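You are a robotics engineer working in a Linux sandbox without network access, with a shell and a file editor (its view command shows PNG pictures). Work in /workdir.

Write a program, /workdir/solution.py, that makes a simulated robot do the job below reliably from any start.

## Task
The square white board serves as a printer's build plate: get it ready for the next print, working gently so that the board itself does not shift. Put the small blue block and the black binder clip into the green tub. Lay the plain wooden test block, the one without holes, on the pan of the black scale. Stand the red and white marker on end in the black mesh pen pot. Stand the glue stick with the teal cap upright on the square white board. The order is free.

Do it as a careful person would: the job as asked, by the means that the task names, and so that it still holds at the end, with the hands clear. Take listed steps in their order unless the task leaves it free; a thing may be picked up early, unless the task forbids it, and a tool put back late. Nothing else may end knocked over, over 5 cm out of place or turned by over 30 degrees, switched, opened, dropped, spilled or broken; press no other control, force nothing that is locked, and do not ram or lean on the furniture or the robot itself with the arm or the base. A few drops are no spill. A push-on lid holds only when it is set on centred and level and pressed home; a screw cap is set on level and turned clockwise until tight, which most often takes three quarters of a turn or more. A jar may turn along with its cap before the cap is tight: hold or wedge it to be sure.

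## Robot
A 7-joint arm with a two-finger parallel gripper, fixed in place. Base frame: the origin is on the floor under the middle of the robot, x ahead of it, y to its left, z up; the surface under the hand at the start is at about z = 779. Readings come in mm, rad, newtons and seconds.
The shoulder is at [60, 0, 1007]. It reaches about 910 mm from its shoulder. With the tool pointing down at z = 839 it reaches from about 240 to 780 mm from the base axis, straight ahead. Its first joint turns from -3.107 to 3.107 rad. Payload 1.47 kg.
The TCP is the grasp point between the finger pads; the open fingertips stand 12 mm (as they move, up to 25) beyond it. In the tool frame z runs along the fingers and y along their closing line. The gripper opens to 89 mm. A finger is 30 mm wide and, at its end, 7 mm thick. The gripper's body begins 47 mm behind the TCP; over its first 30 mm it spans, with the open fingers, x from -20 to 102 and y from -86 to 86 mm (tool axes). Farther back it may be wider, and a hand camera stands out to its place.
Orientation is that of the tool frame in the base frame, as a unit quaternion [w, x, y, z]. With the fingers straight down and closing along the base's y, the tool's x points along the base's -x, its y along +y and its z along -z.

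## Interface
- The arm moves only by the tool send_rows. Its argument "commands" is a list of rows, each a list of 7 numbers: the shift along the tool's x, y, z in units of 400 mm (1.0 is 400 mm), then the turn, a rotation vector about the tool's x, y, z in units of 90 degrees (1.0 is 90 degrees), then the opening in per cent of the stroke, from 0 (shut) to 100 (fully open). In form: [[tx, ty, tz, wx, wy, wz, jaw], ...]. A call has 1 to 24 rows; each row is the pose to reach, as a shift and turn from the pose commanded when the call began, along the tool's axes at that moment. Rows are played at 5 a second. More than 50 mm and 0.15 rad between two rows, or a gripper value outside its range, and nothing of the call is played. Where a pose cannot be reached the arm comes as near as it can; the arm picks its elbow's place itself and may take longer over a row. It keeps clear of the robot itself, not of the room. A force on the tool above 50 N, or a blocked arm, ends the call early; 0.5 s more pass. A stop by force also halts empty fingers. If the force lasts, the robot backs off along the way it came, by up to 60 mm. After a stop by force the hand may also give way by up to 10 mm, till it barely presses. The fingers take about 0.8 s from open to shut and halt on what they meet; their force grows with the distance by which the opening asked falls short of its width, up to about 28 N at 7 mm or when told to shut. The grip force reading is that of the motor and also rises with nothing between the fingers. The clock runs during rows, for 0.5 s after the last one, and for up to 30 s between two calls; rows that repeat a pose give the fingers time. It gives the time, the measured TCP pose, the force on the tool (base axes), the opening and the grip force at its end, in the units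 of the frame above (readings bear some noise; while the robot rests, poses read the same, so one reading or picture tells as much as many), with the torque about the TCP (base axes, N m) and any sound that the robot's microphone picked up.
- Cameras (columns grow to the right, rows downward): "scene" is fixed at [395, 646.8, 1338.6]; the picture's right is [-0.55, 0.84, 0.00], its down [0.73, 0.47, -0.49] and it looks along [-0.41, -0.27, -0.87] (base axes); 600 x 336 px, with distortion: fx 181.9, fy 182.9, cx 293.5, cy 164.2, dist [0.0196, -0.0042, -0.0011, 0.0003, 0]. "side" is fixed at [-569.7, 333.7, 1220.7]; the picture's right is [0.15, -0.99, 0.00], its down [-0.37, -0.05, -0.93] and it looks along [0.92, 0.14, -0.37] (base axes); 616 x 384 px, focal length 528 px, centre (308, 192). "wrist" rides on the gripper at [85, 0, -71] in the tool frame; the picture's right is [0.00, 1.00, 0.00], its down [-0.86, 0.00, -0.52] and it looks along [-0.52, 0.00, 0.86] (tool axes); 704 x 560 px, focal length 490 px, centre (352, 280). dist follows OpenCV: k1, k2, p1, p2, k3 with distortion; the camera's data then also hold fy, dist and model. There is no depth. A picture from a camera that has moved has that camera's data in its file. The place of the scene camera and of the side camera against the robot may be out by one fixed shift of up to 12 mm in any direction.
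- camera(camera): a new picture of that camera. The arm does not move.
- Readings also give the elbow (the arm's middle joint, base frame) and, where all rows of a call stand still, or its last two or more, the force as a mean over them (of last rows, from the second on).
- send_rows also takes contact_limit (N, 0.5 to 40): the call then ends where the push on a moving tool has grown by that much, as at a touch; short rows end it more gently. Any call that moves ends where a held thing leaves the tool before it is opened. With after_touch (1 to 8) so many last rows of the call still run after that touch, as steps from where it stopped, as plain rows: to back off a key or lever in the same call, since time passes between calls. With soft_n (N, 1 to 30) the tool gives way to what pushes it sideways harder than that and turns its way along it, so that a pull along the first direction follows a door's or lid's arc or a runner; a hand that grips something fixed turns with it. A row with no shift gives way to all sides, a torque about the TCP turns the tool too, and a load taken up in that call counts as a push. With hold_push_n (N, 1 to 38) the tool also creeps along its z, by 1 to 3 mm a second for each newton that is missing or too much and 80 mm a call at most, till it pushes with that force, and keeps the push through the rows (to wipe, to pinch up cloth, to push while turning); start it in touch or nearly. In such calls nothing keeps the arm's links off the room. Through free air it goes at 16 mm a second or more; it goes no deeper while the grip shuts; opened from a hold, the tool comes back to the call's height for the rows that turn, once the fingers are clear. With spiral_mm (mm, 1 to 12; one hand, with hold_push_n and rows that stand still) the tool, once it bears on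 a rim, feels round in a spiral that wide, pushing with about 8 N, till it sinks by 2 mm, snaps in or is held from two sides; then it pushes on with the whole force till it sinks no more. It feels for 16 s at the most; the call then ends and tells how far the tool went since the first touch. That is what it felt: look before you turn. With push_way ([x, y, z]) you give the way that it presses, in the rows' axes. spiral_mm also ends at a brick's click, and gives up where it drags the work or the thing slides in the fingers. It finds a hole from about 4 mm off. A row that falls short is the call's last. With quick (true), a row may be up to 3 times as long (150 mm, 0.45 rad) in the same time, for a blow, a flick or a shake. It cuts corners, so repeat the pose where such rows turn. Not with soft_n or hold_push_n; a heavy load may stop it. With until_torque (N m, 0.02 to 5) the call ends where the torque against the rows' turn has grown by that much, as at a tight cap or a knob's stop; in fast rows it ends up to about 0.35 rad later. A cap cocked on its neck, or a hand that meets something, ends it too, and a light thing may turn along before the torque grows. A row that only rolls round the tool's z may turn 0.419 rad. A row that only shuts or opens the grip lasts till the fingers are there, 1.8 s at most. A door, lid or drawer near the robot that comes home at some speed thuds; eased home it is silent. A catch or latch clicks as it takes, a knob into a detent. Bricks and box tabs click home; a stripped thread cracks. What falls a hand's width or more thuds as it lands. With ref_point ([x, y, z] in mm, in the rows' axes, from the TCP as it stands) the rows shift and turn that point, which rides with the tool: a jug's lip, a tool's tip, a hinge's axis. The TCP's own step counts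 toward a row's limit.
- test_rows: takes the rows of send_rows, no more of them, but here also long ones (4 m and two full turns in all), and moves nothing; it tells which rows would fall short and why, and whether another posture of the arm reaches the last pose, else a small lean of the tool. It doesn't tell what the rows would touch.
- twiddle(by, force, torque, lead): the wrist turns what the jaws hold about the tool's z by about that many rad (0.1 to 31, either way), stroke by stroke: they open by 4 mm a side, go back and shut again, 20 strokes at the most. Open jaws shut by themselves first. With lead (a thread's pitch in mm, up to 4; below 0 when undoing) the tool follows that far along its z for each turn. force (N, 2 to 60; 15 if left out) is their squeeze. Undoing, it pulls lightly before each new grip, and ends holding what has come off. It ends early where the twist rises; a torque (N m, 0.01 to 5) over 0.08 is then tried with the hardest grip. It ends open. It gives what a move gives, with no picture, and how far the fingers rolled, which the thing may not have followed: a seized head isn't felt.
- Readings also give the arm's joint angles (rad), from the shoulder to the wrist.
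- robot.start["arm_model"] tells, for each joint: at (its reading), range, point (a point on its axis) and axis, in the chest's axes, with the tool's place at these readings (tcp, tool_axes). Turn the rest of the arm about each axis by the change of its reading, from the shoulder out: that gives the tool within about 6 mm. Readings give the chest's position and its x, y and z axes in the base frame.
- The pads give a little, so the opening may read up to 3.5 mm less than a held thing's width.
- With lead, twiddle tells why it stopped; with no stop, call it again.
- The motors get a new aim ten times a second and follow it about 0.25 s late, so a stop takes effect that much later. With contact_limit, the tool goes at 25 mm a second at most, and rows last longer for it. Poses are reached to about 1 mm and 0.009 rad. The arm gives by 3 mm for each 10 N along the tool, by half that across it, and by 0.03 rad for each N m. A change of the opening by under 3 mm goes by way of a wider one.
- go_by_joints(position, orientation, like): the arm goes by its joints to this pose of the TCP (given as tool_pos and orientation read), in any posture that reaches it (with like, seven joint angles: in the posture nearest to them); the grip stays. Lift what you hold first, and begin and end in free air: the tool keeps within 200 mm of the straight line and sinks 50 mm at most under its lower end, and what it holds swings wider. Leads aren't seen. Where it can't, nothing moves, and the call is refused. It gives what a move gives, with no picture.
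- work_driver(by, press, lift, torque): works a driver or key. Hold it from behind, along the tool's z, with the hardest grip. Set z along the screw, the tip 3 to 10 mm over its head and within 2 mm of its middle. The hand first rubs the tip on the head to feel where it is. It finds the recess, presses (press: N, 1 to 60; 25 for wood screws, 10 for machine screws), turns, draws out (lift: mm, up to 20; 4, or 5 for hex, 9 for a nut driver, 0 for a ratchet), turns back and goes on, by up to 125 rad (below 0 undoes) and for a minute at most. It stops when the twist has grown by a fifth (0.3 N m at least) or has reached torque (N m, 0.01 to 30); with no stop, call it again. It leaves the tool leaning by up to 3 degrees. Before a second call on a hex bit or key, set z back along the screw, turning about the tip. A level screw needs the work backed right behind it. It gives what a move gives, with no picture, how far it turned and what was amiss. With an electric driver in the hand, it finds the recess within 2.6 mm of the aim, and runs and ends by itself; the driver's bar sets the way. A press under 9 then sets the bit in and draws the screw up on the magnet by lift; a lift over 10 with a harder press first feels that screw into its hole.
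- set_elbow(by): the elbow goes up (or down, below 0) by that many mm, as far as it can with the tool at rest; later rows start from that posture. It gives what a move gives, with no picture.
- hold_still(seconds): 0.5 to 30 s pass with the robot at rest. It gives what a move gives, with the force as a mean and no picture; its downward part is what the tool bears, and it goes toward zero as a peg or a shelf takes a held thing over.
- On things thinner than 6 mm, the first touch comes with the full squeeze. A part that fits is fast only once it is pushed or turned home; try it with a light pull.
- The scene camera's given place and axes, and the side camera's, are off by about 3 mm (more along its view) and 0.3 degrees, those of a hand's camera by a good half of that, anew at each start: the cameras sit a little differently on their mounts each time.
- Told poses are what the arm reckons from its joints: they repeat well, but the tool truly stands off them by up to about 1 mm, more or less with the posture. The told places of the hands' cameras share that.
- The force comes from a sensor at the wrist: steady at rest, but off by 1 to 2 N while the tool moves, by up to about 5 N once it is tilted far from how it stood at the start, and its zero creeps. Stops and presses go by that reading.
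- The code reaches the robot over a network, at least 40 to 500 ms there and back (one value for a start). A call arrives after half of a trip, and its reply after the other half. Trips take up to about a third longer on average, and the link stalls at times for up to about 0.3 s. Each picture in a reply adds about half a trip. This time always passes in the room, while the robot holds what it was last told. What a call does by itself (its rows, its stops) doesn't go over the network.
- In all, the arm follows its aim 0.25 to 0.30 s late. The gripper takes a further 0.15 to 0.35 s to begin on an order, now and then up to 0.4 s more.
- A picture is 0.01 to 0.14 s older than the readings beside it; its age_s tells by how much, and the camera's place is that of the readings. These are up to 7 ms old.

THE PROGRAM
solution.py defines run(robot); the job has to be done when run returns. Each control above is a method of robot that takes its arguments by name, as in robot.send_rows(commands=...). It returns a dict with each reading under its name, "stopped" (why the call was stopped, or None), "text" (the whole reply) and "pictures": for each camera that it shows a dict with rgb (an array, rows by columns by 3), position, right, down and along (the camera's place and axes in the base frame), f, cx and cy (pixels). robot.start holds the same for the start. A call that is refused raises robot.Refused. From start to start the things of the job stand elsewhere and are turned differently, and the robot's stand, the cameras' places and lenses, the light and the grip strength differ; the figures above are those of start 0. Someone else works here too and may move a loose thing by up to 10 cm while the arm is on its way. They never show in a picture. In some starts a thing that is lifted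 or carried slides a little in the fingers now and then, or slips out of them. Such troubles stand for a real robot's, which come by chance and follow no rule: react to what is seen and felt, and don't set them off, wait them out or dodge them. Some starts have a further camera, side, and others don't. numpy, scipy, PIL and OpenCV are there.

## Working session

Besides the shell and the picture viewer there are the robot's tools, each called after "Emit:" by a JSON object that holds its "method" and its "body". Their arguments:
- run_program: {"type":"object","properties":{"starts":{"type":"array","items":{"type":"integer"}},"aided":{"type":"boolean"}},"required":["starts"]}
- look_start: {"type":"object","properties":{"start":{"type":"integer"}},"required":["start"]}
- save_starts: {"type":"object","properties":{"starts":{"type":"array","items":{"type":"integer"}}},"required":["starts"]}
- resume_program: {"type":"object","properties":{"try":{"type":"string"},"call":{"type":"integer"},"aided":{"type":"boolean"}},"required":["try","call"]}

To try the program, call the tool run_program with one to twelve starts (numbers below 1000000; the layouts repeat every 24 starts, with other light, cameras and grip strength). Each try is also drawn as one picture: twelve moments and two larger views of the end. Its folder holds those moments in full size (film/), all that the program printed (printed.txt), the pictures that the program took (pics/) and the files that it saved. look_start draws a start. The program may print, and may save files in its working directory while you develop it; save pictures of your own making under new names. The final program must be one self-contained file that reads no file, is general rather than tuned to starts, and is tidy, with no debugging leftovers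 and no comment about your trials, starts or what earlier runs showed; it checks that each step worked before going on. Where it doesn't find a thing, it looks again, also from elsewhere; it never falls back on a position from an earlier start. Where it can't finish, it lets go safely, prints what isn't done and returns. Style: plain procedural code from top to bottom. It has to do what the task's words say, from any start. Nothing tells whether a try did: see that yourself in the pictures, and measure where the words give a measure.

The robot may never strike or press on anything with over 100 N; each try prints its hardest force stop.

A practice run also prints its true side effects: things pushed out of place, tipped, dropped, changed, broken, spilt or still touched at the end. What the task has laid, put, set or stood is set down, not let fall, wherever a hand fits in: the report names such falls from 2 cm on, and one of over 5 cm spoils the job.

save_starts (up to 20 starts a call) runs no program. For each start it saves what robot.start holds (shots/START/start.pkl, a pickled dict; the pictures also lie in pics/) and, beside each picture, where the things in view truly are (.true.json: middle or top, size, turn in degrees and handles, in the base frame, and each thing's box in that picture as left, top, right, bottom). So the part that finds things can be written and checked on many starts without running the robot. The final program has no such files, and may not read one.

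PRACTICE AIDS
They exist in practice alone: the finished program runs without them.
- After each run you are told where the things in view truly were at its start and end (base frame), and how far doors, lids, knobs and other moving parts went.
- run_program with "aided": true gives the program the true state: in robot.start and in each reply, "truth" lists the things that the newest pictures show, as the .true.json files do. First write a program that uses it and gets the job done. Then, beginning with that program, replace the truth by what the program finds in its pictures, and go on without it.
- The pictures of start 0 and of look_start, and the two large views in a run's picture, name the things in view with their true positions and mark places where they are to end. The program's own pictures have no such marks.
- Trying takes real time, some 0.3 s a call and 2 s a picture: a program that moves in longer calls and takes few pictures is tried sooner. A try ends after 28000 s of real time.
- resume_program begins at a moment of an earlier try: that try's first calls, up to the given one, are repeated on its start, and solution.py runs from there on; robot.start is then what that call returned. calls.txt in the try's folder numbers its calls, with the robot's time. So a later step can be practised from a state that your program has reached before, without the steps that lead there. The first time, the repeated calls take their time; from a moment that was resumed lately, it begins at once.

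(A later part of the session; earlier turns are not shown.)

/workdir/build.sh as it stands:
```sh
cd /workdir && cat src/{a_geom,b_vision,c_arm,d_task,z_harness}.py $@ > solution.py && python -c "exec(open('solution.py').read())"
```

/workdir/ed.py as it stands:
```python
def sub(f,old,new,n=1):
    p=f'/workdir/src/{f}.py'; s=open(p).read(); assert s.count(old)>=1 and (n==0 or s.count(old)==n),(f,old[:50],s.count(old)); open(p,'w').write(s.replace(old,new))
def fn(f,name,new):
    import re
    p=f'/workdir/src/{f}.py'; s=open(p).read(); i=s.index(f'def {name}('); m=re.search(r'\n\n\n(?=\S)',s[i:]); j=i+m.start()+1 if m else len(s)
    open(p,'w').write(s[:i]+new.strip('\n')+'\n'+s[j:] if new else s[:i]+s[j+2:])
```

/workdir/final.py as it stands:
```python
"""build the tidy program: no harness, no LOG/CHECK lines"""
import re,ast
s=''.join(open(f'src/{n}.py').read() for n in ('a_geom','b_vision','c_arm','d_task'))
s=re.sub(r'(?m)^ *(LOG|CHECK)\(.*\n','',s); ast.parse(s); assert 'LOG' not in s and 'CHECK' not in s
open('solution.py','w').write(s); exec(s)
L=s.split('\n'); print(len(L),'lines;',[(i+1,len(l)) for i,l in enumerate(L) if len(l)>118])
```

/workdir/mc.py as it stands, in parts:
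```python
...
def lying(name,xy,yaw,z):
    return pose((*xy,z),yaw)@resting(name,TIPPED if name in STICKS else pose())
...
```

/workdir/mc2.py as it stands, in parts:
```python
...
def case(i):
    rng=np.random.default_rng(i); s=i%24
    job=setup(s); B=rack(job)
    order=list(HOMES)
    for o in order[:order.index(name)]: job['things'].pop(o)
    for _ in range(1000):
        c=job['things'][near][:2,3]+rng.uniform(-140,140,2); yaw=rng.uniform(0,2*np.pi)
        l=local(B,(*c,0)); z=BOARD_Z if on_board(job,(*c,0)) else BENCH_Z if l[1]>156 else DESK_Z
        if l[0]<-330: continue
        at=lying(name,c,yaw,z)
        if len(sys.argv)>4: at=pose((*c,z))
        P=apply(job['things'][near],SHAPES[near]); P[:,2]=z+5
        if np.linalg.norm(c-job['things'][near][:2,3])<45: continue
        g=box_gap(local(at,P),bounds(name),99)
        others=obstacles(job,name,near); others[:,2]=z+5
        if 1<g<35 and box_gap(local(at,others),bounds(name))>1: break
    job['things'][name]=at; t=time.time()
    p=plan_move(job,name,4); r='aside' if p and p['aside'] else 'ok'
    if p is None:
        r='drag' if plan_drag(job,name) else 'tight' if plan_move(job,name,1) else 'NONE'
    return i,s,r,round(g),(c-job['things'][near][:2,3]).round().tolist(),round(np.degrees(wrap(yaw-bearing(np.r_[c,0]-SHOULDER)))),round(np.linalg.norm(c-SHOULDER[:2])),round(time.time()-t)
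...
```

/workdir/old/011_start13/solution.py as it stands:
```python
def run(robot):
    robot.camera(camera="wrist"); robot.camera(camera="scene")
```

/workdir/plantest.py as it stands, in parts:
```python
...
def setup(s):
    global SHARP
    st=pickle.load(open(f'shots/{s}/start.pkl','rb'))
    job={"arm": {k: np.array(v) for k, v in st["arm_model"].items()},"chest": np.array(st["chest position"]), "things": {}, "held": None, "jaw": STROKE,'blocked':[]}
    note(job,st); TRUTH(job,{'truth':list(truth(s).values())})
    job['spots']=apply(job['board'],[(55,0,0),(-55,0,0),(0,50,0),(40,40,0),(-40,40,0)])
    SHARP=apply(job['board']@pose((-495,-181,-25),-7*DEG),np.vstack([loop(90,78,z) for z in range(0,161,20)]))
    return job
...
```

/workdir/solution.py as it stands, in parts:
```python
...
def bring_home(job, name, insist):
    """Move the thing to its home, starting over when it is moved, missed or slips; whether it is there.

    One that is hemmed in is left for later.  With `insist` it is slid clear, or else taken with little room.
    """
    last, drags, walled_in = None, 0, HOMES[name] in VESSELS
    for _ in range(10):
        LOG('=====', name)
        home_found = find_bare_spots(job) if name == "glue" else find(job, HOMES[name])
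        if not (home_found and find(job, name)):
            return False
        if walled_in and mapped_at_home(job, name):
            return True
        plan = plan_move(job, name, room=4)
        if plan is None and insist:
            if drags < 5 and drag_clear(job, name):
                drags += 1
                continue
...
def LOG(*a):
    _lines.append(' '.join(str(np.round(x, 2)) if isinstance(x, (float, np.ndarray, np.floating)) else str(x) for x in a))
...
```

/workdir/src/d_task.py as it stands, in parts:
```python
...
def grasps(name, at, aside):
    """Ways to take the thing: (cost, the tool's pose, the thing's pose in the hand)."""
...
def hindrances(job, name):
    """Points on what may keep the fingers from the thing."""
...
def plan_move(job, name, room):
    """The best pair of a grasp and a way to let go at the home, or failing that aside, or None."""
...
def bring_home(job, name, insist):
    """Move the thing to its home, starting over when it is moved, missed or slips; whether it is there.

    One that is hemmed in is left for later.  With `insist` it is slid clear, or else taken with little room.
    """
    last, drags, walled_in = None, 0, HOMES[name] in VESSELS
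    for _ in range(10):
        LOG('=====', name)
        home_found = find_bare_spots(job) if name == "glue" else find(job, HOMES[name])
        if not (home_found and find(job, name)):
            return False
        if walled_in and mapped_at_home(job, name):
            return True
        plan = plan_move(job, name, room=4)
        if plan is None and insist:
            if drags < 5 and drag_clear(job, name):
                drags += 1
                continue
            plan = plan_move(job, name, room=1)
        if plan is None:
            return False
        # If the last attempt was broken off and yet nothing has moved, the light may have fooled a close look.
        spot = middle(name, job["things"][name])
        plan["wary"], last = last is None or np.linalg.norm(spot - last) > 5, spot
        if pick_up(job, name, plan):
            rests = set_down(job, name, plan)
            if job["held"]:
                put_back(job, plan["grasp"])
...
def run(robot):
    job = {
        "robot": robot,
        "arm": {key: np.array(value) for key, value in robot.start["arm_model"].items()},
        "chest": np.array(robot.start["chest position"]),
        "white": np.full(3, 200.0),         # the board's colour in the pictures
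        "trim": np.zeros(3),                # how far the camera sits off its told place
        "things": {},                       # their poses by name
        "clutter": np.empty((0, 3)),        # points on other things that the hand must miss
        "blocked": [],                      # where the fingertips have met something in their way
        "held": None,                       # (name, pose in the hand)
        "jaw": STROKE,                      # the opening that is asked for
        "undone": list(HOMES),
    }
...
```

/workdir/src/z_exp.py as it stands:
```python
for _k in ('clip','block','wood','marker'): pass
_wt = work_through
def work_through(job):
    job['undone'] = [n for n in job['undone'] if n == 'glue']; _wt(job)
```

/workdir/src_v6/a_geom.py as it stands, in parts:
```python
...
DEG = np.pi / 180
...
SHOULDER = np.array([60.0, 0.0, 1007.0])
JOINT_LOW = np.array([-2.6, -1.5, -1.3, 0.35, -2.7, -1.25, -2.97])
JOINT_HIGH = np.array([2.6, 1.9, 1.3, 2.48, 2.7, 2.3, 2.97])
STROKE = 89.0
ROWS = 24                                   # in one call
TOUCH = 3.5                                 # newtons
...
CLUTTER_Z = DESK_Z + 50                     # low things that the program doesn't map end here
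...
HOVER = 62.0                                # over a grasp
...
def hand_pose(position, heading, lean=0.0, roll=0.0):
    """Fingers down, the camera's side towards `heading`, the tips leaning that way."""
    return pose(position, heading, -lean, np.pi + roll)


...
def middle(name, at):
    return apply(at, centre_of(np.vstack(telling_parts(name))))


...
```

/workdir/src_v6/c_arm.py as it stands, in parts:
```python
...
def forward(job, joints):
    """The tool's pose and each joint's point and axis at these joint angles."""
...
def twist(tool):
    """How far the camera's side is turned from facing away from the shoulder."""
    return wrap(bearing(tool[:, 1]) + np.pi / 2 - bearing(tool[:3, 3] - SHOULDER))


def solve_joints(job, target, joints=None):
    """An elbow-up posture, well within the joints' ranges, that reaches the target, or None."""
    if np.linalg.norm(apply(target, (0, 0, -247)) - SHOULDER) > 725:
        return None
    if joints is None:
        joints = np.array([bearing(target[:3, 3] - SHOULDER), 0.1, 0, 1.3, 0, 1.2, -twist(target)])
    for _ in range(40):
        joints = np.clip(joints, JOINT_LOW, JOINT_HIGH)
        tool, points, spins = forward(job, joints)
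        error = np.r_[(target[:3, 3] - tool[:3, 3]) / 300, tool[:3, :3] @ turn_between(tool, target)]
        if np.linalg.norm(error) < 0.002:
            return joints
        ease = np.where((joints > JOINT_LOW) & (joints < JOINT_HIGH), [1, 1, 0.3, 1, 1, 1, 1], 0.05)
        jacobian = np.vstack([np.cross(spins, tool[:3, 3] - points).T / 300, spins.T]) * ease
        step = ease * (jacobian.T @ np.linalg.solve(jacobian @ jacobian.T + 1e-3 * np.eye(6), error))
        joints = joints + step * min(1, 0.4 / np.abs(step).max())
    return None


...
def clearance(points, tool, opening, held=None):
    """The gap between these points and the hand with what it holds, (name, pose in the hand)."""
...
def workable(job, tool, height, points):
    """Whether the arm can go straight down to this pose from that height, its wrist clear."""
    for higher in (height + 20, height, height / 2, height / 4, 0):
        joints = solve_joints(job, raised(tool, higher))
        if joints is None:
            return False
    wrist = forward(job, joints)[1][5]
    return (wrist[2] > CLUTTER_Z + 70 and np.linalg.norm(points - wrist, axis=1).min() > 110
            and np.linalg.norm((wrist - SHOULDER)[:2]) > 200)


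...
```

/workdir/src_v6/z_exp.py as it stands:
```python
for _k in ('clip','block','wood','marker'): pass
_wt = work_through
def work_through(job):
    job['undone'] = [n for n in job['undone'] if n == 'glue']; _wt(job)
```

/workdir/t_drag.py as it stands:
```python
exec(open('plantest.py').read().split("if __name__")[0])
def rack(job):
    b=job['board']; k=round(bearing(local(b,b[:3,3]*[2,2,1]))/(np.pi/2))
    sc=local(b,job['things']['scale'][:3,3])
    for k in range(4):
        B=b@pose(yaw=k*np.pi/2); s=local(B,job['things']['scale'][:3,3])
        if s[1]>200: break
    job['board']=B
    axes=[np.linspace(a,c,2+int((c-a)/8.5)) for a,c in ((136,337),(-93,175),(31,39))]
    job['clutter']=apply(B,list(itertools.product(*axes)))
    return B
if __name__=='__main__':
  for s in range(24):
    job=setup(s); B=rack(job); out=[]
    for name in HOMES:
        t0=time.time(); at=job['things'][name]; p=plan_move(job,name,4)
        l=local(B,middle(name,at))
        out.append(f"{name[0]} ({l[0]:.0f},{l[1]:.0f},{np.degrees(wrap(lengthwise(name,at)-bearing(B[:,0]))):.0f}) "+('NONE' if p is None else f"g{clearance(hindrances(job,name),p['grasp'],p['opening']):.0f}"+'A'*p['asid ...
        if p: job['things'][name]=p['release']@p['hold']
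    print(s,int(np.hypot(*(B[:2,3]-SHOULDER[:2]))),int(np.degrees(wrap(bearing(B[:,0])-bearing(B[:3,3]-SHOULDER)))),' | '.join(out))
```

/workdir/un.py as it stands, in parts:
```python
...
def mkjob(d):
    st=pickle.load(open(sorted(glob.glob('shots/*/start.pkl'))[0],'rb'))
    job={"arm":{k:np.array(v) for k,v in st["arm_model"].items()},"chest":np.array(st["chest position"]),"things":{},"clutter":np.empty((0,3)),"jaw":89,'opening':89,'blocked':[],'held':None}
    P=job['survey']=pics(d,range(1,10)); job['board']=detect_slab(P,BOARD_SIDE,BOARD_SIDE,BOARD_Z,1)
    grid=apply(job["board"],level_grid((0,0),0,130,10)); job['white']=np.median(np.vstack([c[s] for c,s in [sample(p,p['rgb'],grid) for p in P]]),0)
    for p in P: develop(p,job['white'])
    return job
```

View /workdir/runs/039_start255/film.png

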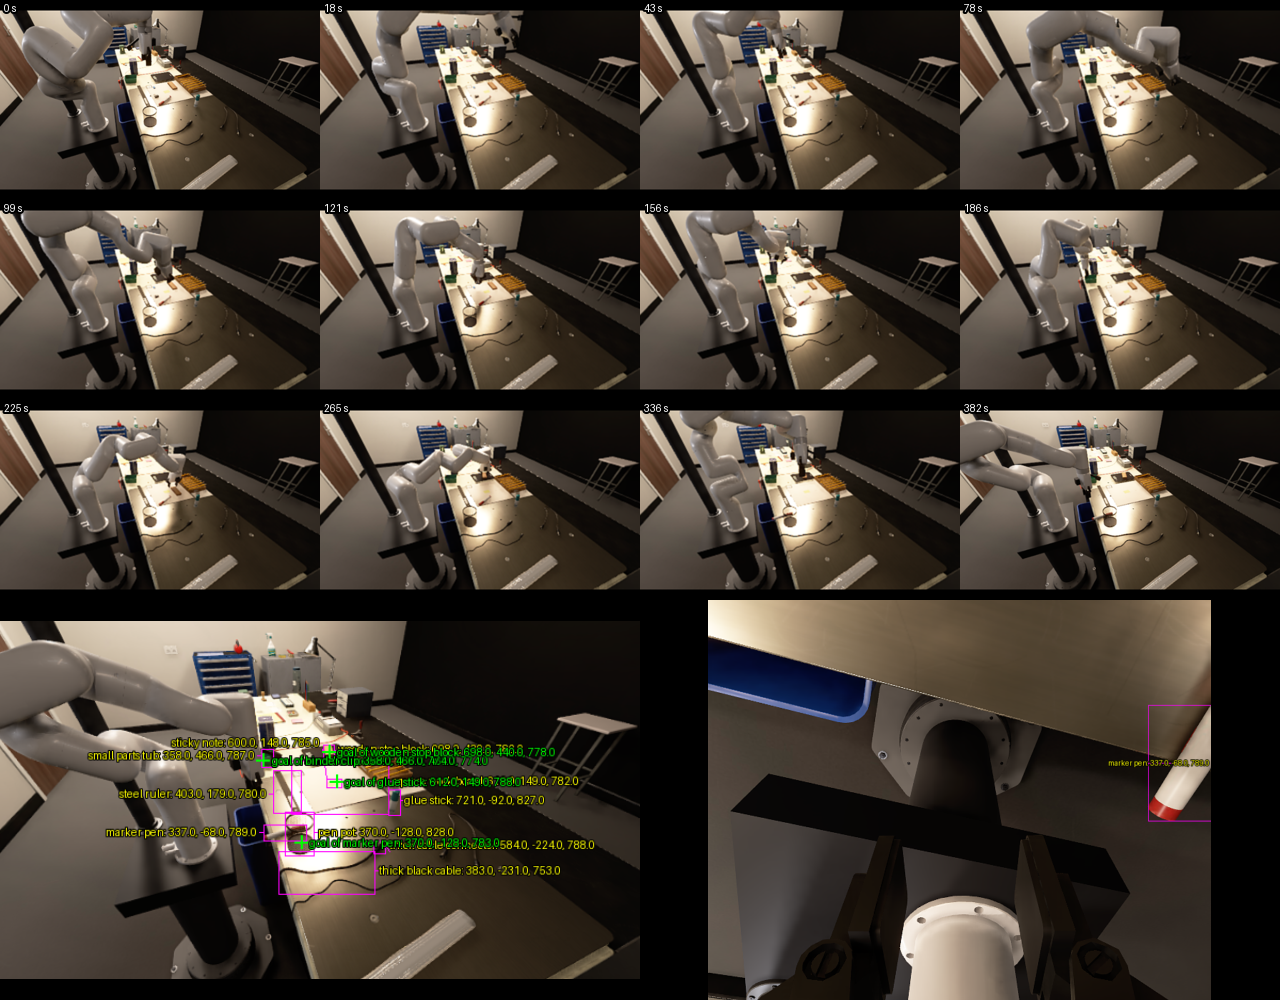

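```bash
cd /workdir && python - <<'EOF'
from ed import *
sub('a_geom','''2.3, 2.97])
''','''2.3, 2.97])
TIGHT_FOLD = 2.95                           # the elbow's limit when a thing can't be reached otherwise
''')
sub('c_arm','np.clip(joints, JOINT_LOW, JOINT_HIGH)','np.clip(joints, JOINT_LOW, job["limits"])')
sub('c_arm','(joints < JOINT_HIGH)','(joints < job["limits"])')
sub('d_task','''            plan = plan_move(job, name, room=1)
''','''            job["limits"][3] = TIGHT_FOLD
            plan = plan_move(job, name, room=1)
''')
sub('d_task','''        "white": np.full''','''        "limits": JOINT_HIGH.copy(),
        "white": np.full''')
sub('d_task','''With `insist` it is slid clear, or else taken with little room.''','''With `insist` it is slid clear, or else taken with
    little room round the hand and the arm folded as tightly as need be.''')
EOF
sed -i "s/\"jaw\": STROKE,'blocked':\[\]}/\"jaw\": STROKE,'blocked':[],'limits':JOINT_HIGH.copy()}/" plantest.py; sed -i "s/'held':None}/'held':None,'limits':JOINT_HIGH.copy()}/" un.py
sed -i "s/        r='drag' if plan_drag(job,name) else 'tight'/        d=plan_drag(job,name); job['limits'][3]=TIGHT_FOLD; r='drag' if d else 'tight'/" mc2.py
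cat > t_near.py <<'EOF'
exec(open('mc.py').read().split("if __name__=='__main__':\n    job=setup(15)")[0])
job=setup(15); rack(job); job['limits'][3]=TIGHT_FOLD
for r in (200,240,280,320,360):
    q=solve_joints(job,hand_pose((60+r,0,850),0))
    if q is not None: print(r,q.round(2),(forward(job,q)[1][4:6]-SHOULDER).round().tolist())
for o in ('clip','block','wood'): job['things'].pop(o)
job['things']['marker']=at=lying('marker',(337,-68),2*DEG,779); p=plan_move(job,'marker',1); print(_lines)
EOF
python t_near.py
```

```text
280 [ 0.   -0.48 -0.    2.86  0.    0.76 -0.  ] [[204.0, -0.0, 90.0], [204.0, -0.0, 90.0]]
320 [ 0.   -0.32 -0.    2.73  0.    0.73 -0.  ] [[244.0, -0.0, 90.0], [244.0, -0.0, 90.0]]
360 [ 0.   -0.17 -0.    2.6   0.    0.71 -0.  ] [[284.0, -0.0, 90.0], [284.0, -0.0, 90.0]]
['NO PLAN marker False 1', 'marker cost 200.83 lean/roll [10.   -4.92] 37.85']
```

```bash
cd /workdir && export OMP_NUM_THREADS=1; for a in "marker pot 96" "glue pot 48" "glue pot 48 s"; do echo "== $a"; python mc2.py $a; done; sed -i "s/n == 'glue'/n == 'marker'/" src/z_exp.py; bash build.sh src/z_exp.py
```

```text
== marker pot 96
Counter({'ok': 81, 'tight': 6, 'aside': 6, 'NONE': 3}) max t 5
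(14, 14, 'NONE', 26, [73.0, 61.0], 128, 706, 2)
(36, 12, 'NONE', 4, [-27.0, 51.0], -171, 230, 3)
(60, 12, 'NONE', 7, [-51.0, 50.0], 13, 207, 4)
== glue pot 48
Counter({'aside': 23, 'ok': 20, 'tight': 4, 'NONE': 1}) max t 5
(36, 12, 'NONE', 1, [-27.0, 51.0], -171, 230, 2)
== glue pot 48 s
Counter({'ok': 42, 'tight': 5, 'NONE': 1}) max t 2
(36, 12, 'NONE', 2, [-27.0, 51.0], -171, 230, 1)
```

Emit:
{"method": "resume_program", "body": {"try": "038_start255", "call": 274, "aided": true}}

```text
start 255: the program ran to its end; ended at 819 s after 409 calls; force stops 0; side effects: none; picture: runs/040_start255/film.png
truly, at the start (base frame, mm): small block eraser middle [520.0, 240.0, 789.0], turned -90.0 degrees; small parts tub middle [358.0, 466.0, 787.0], turned -14.0 degrees; binder clip middle [490.0, 116.0, 793.0], turned 9.0 degrees; wooden stop block middle [680.0, 210.0, 793.0], turned -90.0 degrees; kitchen scale pan top [698.0, 440.0, 778.0], turned -90.0 degrees; marker pen middle [533.0, 28.0, 794.0], turned -150.0 degrees; pen pot top [370.0, -128.0, 783.0], turned -89.0 degrees; glue stick middle [721.0, -92.0, 827.0], turned 171.0 degrees; square work board middle [612.0, 149.0, 782.0], turned -89.0 degrees; steel ruler middle [403.0, 179.0, 780.0], turned -90.0 degrees; pen pot middle [370.0, -128.0, 828.0], turned -89.0 degrees; sticky note middle [600.0, 148.0, 785.0], turned -84.0 degrees
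truly, at the end (base frame, mm): small parts tub middle [358.0, 466.0, 787.0], turned -14.0 degrees; binder clip middle [364.0, 463.0, 772.0], turned -14.0 degrees; wooden stop block middle [698.0, 439.0, 786.0], turned -106.0 degrees; kitchen scale pan top [698.0, 440.0, 778.0], turned -90.0 degrees; marker pen middle [337.0, -68.0, 789.0], turned 2.0 degrees; pen pot top [370.0, -128.0, 783.0], turned -89.0 degrees; glue stick middle [721.0, -92.0, 827.0], turned 171.0 degrees; square work board middle [612.0, 149.0, 782.0], turned -89.0 degrees; thick cable connector middle [584.0, -224.0, 788.0], turned 27.0 degrees; grey lead connector middle [754.0, -308.0, 786.0], turned -153.0 degrees; thin lead connector middle [601.0, -321.0, 784.0], turned 30.0 degrees; short grey lead middle [871.0, -256.0, 783.0]; grey lead coupling middle [808.0, -369.0, 786.0], turned -131.0 degrees; unsharpened pencil middle [847.0, 79.0, 820.0], turned -171.0 degrees; pen pot middle [370.0, -128.0, 828.0], turned -89.0 degrees; unsharpened pencil middle [850.0, 113.0, 820.0], turned -171.0 degrees
truly, parts that move: sharpener rotor turns from 0 (shut) to 360 (open) degrees: -0 at the start, -0 to -0 on the way, -0 at the end; kitchen scale tare button slides from 0 (shut) to 2 (open) mm: -0 at the start, -0 to -0 on the way, -0 at the end
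Not done: the wooden block is not on the scale
Not done: the marker is not in the pen pot
Not done: the glue stick is not standing on the board
```

```bash
cd /workdir && grep -v "camera pic\|send_rows\|true " runs/040_start255/log.txt | cut -c1-260 | sed -n 12,50p; grep -A6 "marker cost" runs/040_start255/log.txt | cut -c1-260 | head -12
```

```text
found scale [675. 435. 769.] err [-5.0, -5.0, 0.0] 178 hint
  #41 go_by_joints 0 t439.0 [685.4, -86.5, 1052.0] o89.0 F[0.1, 0.5, 0.0] q[-0.1, 0.1, -0.0, 1.8, 0.0, 0.6, -0.0]  
found glue [721. -92. 856.] err [-0.0, 0.3, 0.0] 0 0.58 4
found pot [ 368. -127.  828.] err [-1.5, 1.1, 0.0] 0 1.01 1
===== marker
found pot [ 369. -128.  828.] err [-1.4, 0.4, 0.0] 0 0.96 1
found marker [336. -68. 788.] err [-1.0, -0.1, 5.0] -0 0.33 16
NO PLAN marker False 4
NO PLAN marker True 4
===== marker
found pot [ 368. -128.  828.] err [-2.4, 0.4, 0.0] 0 1.02 1
found marker [336. -68. 788.] err [-1.1, -0.2, 5.0] 0 0.46 16
NO PLAN marker False 4
NO PLAN marker True 4
NO PLAN drag marker
NO PLAN marker False 1
NO PLAN marker True 1
===== final check
found tub [357. 467. 788.] err [-0.9, 0.6, 0.0] 1 0.28 4
INSIDE clip
found tub [357. 466. 788.] err [-1.2, 0.4, 0.0] 1 0.27 4
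INSIDE block
found scale [679. 440. 769.] err [-0.6, 0.4, 0.0] -0 0.69 6
  #131 test would fall short: row 16, 17, 18, 19 (row 16: the arm would meet the robot's body; short by 3.0 mm and 0.0 rad; another posture of the arm reaches the last pose)
NOT BY ROWS
  REFUSED go_by_joints it found no way there; nothing moved
  #133 test would fall short: row 16, 17, 18 (row 16: the arm would meet the robot's body; short by 8.0 mm and 0.017 rad; another posture of the arm reaches the last pose)
NOT BY ROWS
found pot [ 369. -127.  828.] err [-1.5, 1.2, 0.0] 0 1.01 1
  #212 go_by_joints 0 t613.4 [419.0, -147.0, 1046.0] o89.0 F[-0.5, 0.3, -0.4] q[-0.4, -0.4, 0.0, 2.3, 0.0, 1.2, -0.0]  
found glue [721. -91. 856.] err [0.2, 0.5, 0.0] 0 0.56 4
===== marker
found pot [ 369. -126.  828.] err [-1.3, 1.8, 0.0] 0 1.03 1
found marker [336. -68. 788.] err [-0.8, -0.1, 5.0] 0 0.49 16
NO PLAN marker False 4
NO PLAN marker True 4
===== marker
found pot [ 369. -128.  828.] err [-1.3, 0.5, 0.0] 0 1.02 1
found marker [336. -68. 788.] err [-0.8, -0.2, 5.0] 0 0.45 16
```

```bash
cd /workdir && cat > t_near.py <<'EOF'
exec(open('mc.py').read().split("if __name__=='__main__':\n    job=setup(15)")[0])
job=setup(15); rack(job); job['limits'][3]=3.15
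for o in ('clip','block','wood'): job['things'].pop(o)
job['things']['pot'][:2,3]=368,-128
job['things']['marker']=at=lying('marker',(336,-68),2*DEG,779); pts=hindrances(job,'marker')
near = pts[np.linalg.norm(pts - middle('marker', at), axis=1) < 150]
pts = np.vstack([pts] + [near - [0, 0, drop] for drop in np.arange(15, HOVER, 15)])
for aside in (False,True):
  for g in grasps('marker',at,aside):
    c=clearance(pts,g[1],27); q=solve_joints(job,g[1]) if c>3 else None
    if q is not None: print(aside,g[1][:3,3].round(),np.degrees(np.arcsin(g[1][2,:2])).round(),round(np.degrees(twist(g[1]))),round(c),q[[1,3,5]].round(2),np.linalg.norm((forward(job,q)[1][5]-SHOULDER)[:2]).round())
EOF
python t_near.py | sort -t'[' -k4 | awk 'NR%2' | head -30
```

```text
True [288. -68. 809.] [10. -5.] -161 3 [-0.39  2.91  0.77] 199.0
True [288. -67. 810.] [ 10. -10.] -160 5 [-0.44  2.93  0.75] 195.0
False [287. -68. 807.] [ 3. -5.] -161 9 [-0.5   3.02  0.65] 168.0
True [288. -70. 805.] [-0.  0.] -161 5 [-0.51  3.04  0.61] 163.0
True [288. -70. 805.] [0. 0.] -151 5 [-0.51  3.04  0.61] 163.0
True [308. -71. 809.] [-10.   5.] -161 6 [-0.53  3.08  0.47] 152.0
True [288. -68. 806.] [ 0. -5.] -161 11 [-0.54  3.06  0.6 ] 157.0
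True [306. -67. 810.] [31.  4.] 15 7 [-0.55  3.15  0.07] 136.0
False [288. -71. 808.] [-5.  5.] -160 7 [-0.56  3.08  0.59] 152.0
True [288. -67. 808.] [  0. -10.] -162 16 [-0.58  3.08  0.59] 152.0
True [308. -67. 809.] [-10.  -5.] -164 8 [-0.58  3.14  0.39] 135.0
True [286. -67. 811.] [31.  9.] 13 23 [-0.58  3.15 -0.05] 135.0
False [288. -70. 806.] [-5.  0.] -161 10 [-0.59  3.11  0.54] 142.0
True [304. -69. 809.] [37.  0.] 18 8 [-0.59  3.15  0.11] 134.0
False [288. -70. 806.] [-5.  0.] -171 12 [-0.6   3.12  0.54] 141.0
True [304. -68. 809.] [37.  0.] 8 12 [-0.6   3.15  0.15] 135.0
True [288. -71. 809.] [-10.   5.] -160 13 [-0.63  3.14  0.52] 134.0
True [302. -69. 809.] [43.  0.] 18 15 [-0.63  3.15  0.14] 133.0
True [304. -66. 811.] [37.  8.] 11 15 [-0.64  3.15  0.15] 136.0
True [284. -68. 810.] [37.  4.] 16 25 [-0.66  3.15  0.  ] 131.0
True [304. -71. 810.] [37. -4.] 21 4 [-0.68  3.15 -0.03] 133.0
True [285. -70. 809.] [37.  0.] 19 20 [-0.7   3.15 -0.05] 131.0
True [302. -70. 809.] [43.  0.] 28 10 [-0.74  3.15  0.02] 134.0
False [287. -70. 808.] [-15.   0.] -151 19 [-0.84  3.15  0.74] 132.0
True [283. -71. 810.] [43. -4.] 23 24 [-0.89  3.15 -0.13] 132.0
True [283. -71. 809.] [43.  0.] 30 24 [-0.95  3.15 -0.2 ] 133.0
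```

```bash
cd /workdir && python - <<'EOF'
from ed import *
sub('a_geom','TIGHT_FOLD = 2.95 ','TIGHT_FOLD = 3.08 ')
sub('c_arm','''    return (wrist[2] > CLUTTER_Z + 70 and np.linalg.norm(points - wrist, axis=1).min() > 110
            and np.linalg.norm((wrist - SHOULDER)[:2]) > 200)''','''    return wrist[2] > CLUTTER_Z + 70 and np.linalg.norm(points - wrist, axis=1).min() > 110''')
EOF
cat > src/z_exp.py <<'EOF'
_wt = work_through
def work_through(job):
    job['undone'] = [n for n in job['undone'] if n == 'marker']; _wt(job)
_ih = is_home
def is_home(job, name): return name != 'marker' or _ih(job, name)
EOF
export OMP_NUM_THREADS=1; for a in "marker pot 96"; do echo "== $a"; python mc2.py $a; done; bash build.sh src/z_exp.py
```

```text
== marker pot 96
Counter({'ok': 81, 'tight': 7, 'aside': 6, 'NONE': 2}) max t 5
(14, 14, 'NONE', 26, [73.0, 61.0], 128, 706, 2)
(60, 12, 'NONE', 7, [-51.0, 50.0], 13, 207, 4)
```

Emit:
{"method": "resume_program", "body": {"try": "038_start255", "call": 274, "aided": true}}

```text
start 255: the program ran to its end; ended at 612 s after 182 calls; force stops 0; side effects: none; picture: runs/041_start255/film.png
truly, at the start (base frame, mm): small block eraser middle [520.0, 240.0, 789.0], turned -90.0 degrees; small parts tub middle [358.0, 466.0, 787.0], turned -14.0 degrees; binder clip middle [490.0, 116.0, 793.0], turned 9.0 degrees; wooden stop block middle [680.0, 210.0, 793.0], turned -90.0 degrees; kitchen scale pan top [698.0, 440.0, 778.0], turned -90.0 degrees; marker pen middle [533.0, 28.0, 794.0], turned -150.0 degrees; pen pot top [370.0, -128.0, 783.0], turned -89.0 degrees; glue stick middle [721.0, -92.0, 827.0], turned 171.0 degrees; square work board middle [612.0, 149.0, 782.0], turned -89.0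 degrees; steel ruler middle [403.0, 179.0, 780.0], turned -90.0 degrees; pen pot middle [370.0, -128.0, 828.0], turned -89.0 degrees; sticky note middle [600.0, 148.0, 785.0], turned -84.0 degrees
truly, at the end (base frame, mm): small parts tub middle [358.0, 466.0, 787.0], turned -14.0 degrees; binder clip middle [364.0, 463.0, 772.0], turned -14.0 degrees; wooden stop block middle [698.0, 439.0, 786.0], turned -106.0 degrees; kitchen scale pan top [698.0, 440.0, 778.0], turned -90.0 degrees; marker pen middle [361.0, -126.0, 850.0], turned -25.0 degrees; pen pot top [370.0, -128.0, 783.0], turned -89.0 degrees; glue stick middle [721.0, -92.0, 827.0], turned 171.0 degrees; square work board middle [612.0, 149.0, 782.0], turned -89.0 degrees; pen pot middle [370.0, -128.0, 828.0], turned -89.0 degrees; thick black cable middle [383.0, -231.0, 753.0]; thick cable connector middle [584.0, -224.0, 788.0], turned 27.0 degrees; thin black lead middle [373.0, -353.0, 727.0]; thin lead connector middle [601.0, -321.0, 784.0], turned 30.0 degrees; plastic film roll middle [501.0, -501.0, 790.0]
truly, parts that move: sharpener rotor turns from 0 (shut) to 360 (open) degrees: -0 at the start, -0 to -0 on the way, -0 at the end; kitchen scale tare button slides from 0 (shut) to 2 (open) mm: -0 at the start, -0 to -0 on the way, -0 at the end
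```

```bash
cd /workdir && grep -A32 "marker cost" runs/041_start255/log.txt | grep -v "camera pic" | cut -c1-200 | head -36
```

```text
marker cost 84.58 lean/roll [ 3.   -4.99] 37.85
  #85 send_rows 24 t486.8 [329.2, -64.0, 910.6] o37.8 F[-0.6, 0.1, 0.1] q[-0.3, -0.6, 0.2, 2.7, -0.1, 1.1, 2.3]  
  #87 send_rows 11 t489.7 [287.4, -68.5, 869.8] o37.8 F[-0.5, 0.3, 0.0] q[-0.4, -0.7, 0.2, 2.9, 0.1, 1.0, 2.8]  
still marker 0.94
  #89 send_rows 22 t493.9 [287.7, -68.2, 806.1] o37.8 F[-0.5, 0.5, 0.2] q[-0.5, -0.5, 0.3, 3.0, 0.1, 0.6, 2.8] stopped in row 10: the force on the tool changed by as much as was asked; the commanded p
touch -1.14
  #90 send_rows 1 t494.8 [287.9, -68.2, 808.7] o37.8 F[-0.6, 0.4, 0.1] q[-0.5, -0.5, 0.3, 3.0, 0.1, 0.7, 2.8]  
still marker 1.36
  #92 send_rows 2 t496.5 [287.9, -68.3, 808.6] o16.6 F[-0.6, 0.6, 0.3] q[-0.5, -0.5, 0.3, 3.0, 0.1, 0.7, 2.8]  
  #93 send_rows 4 t498.0 [286.7, -67.6, 869.3] o16.6 F[-0.7, 0.4, -0.7] q[-0.4, -0.7, 0.2, 2.9, 0.1, 1.0, 2.8]  
      true marker [332, -69, 821, 0, 134]
  #95 send_rows 24 t503.6 [560.9, 98.7, 958.3] o16.6 F[0.0, 2.3, 0.0] q[0.3, 0.7, 0.5, 1.6, -1.3, 2.1, 2.5]  
      true marker [564, 59, 904, -83, 81]
  #97 send_rows 6 t506.1 [586.1, 128.7, 955.6] o0.0 F[0.1, 2.4, 0.5] q[0.4, 0.9, 0.4, 1.5, -1.5, 2.2, 2.4] stopped in row 6: the held thing left the tool; the commanded pose is now the measured one 
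      true marker [575, 143, 793, -79, 36]
SLIP marker
NOT CARRIED marker
  #99 send_rows 24 t511.8 [426.7, -133.2, 1023.0] o88.3 F[-0.8, 0.4, -0.1] q[-0.6, -0.3, 0.3, 2.2, -0.1, 1.3, 0.2]  
  #101 send_rows 6 t513.7 [418.2, -147.2, 1045.3] o88.3 F[-0.1, 0.4, -0.1] q[-0.6, -0.4, 0.1, 2.3, 0.1, 1.2, -0.0]  
  #104 send_rows 6 t515.8 [395.1, -246.0, 1053.9] o88.3 F[-0.2, -0.3, -0.1] q[-0.6, -0.2, -0.2, 2.0, 0.4, 1.4, -0.6]  
found pot [ 368. -127.  828.] err [-2.2, 1.1, 0.0] 0 0.89 1
  #107 send_rows 6 t518.7 [418.2, -148.0, 1046.3] o88.3 F[-0.7, 0.2, -0.2] q[-0.6, -0.4, 0.1, 2.3, 0.1, 1.2, -0.1]  
  #110 send_rows 6 t521.5 [394.8, -244.8, 1053.0] o88.3 F[-0.4, -0.3, 0.5] q[-0.6, -0.2, -0.2, 2.0, 0.4, 1.4, -0.6]  
  #113 send_rows 12 t524.9 [470.8, -61.8, 1053.0] o88.3 F[-0.5, 0.6, -0.1] q[-0.3, -0.2, 0.4, 2.0, -0.4, 1.4, 0.6]  
  #116 send_rows 8 t528.1 [338.1, -116.0, 1024.3] o88.3 F[-0.1, 0.7, -0.2] q[-0.3, -1.1, -0.1, 2.8, -0.1, 0.9, 0.1]  
--
marker cost 32.47 lean/roll [-5.  0.] 37.85
  #134 send_rows 22 t549.1 [567.2, 191.4, 874.1] o37.1 F[-0.2, 0.3, -0.1] q[0.1, 0.4, 0.3, 1.9, -0.3, 1.0, -1.2]  
still marker 0.79
  #136 send_rows 22 t553.5 [566.3, 192.6, 811.0] o37.1 F[-0.8, -0.1, 0.7] q[0.1, 0.5, 0.3, 1.9, -0.3, 0.8, -1.2] stopped in row 11: the force on the tool changed by as much as was asked; the commanded
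touch -1.41
  #137 send_rows 1 t554.3 [566.2, 192.6, 813.0] o37.8 F[-0.2, 0.2, -0.2] q[0.1, 0.5, 0.3, 1.9, -0.3, 0.8, -1.2]  
still marker 0.92
  #139 send_rows 2 t556.1 [566.1, 192.6, 812.9] o16.6 F[-0.2, 0.2, 0.2] q[0.1, 0.5, 0.3, 1.9, -0.3, 0.8, -1.2]  
      true marker [574, 143, 794, -79, 34]
  #140 send_rows 4 t557.5 [566.3, 192.0, 874.8] o16.6 F[-0.4, 0.4, -0.5] q[0.1, 0.4, 0.3, 1.9, -0.2, 1.0, -1.2]  
```

```bash
cd /workdir && python - <<'EOF'
from ed import *
sub('a_geom','''TIGHT_FOLD = 3.08                           # the elbow's limit when a thing can't be reached otherwise
''','''FOLDED_HIGH = JOINT_HIGH + [0, 0, 0, 0.6, 0, 0, 0]      # for a thing that can't be reached otherwise
''')
sub('d_task','''job["limits"][3] = TIGHT_FOLD''','''job["limits"] = FOLDED_HIGH''')
sub('d_task','''        "limits": JOINT_HIGH.copy(),
''','''        "limits": JOINT_HIGH,               # how far the joints may turn
''')
sub('d_task','''        LOG('=====', name)
''','''        LOG('=====', name)
        job["limits"] = JOINT_HIGH
''')
EOF
sed -i "s/job\['limits'\]\[3\]=TIGHT_FOLD/job['limits']=FOLDED_HIGH/" mc2.py
python final.py && python unused.py; wc -l solution.py; awk 'length>120' solution.py; rm -rf src_v7; cp -r src src_v7
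for k in tub pot scale board; do for f in runs/*/log.txt; do n=$(grep -c "true $k" $f); [ $n -gt 1 ] && echo -n "$k:$(basename $(dirname $f)):$n "; done; echo; done
```

```text
1481 lines; []
1480 solution.py
tub:006_start117:2 tub:006_start119:2 tub:007_start111:2 tub:008_start112:2 tub:008_start4:2 tub:015_start23:27 
pot:010_start0:3 pot:010_start13:2 
scale:016_start13:2 
board:010_start0:2 board:016_start3:4 
```

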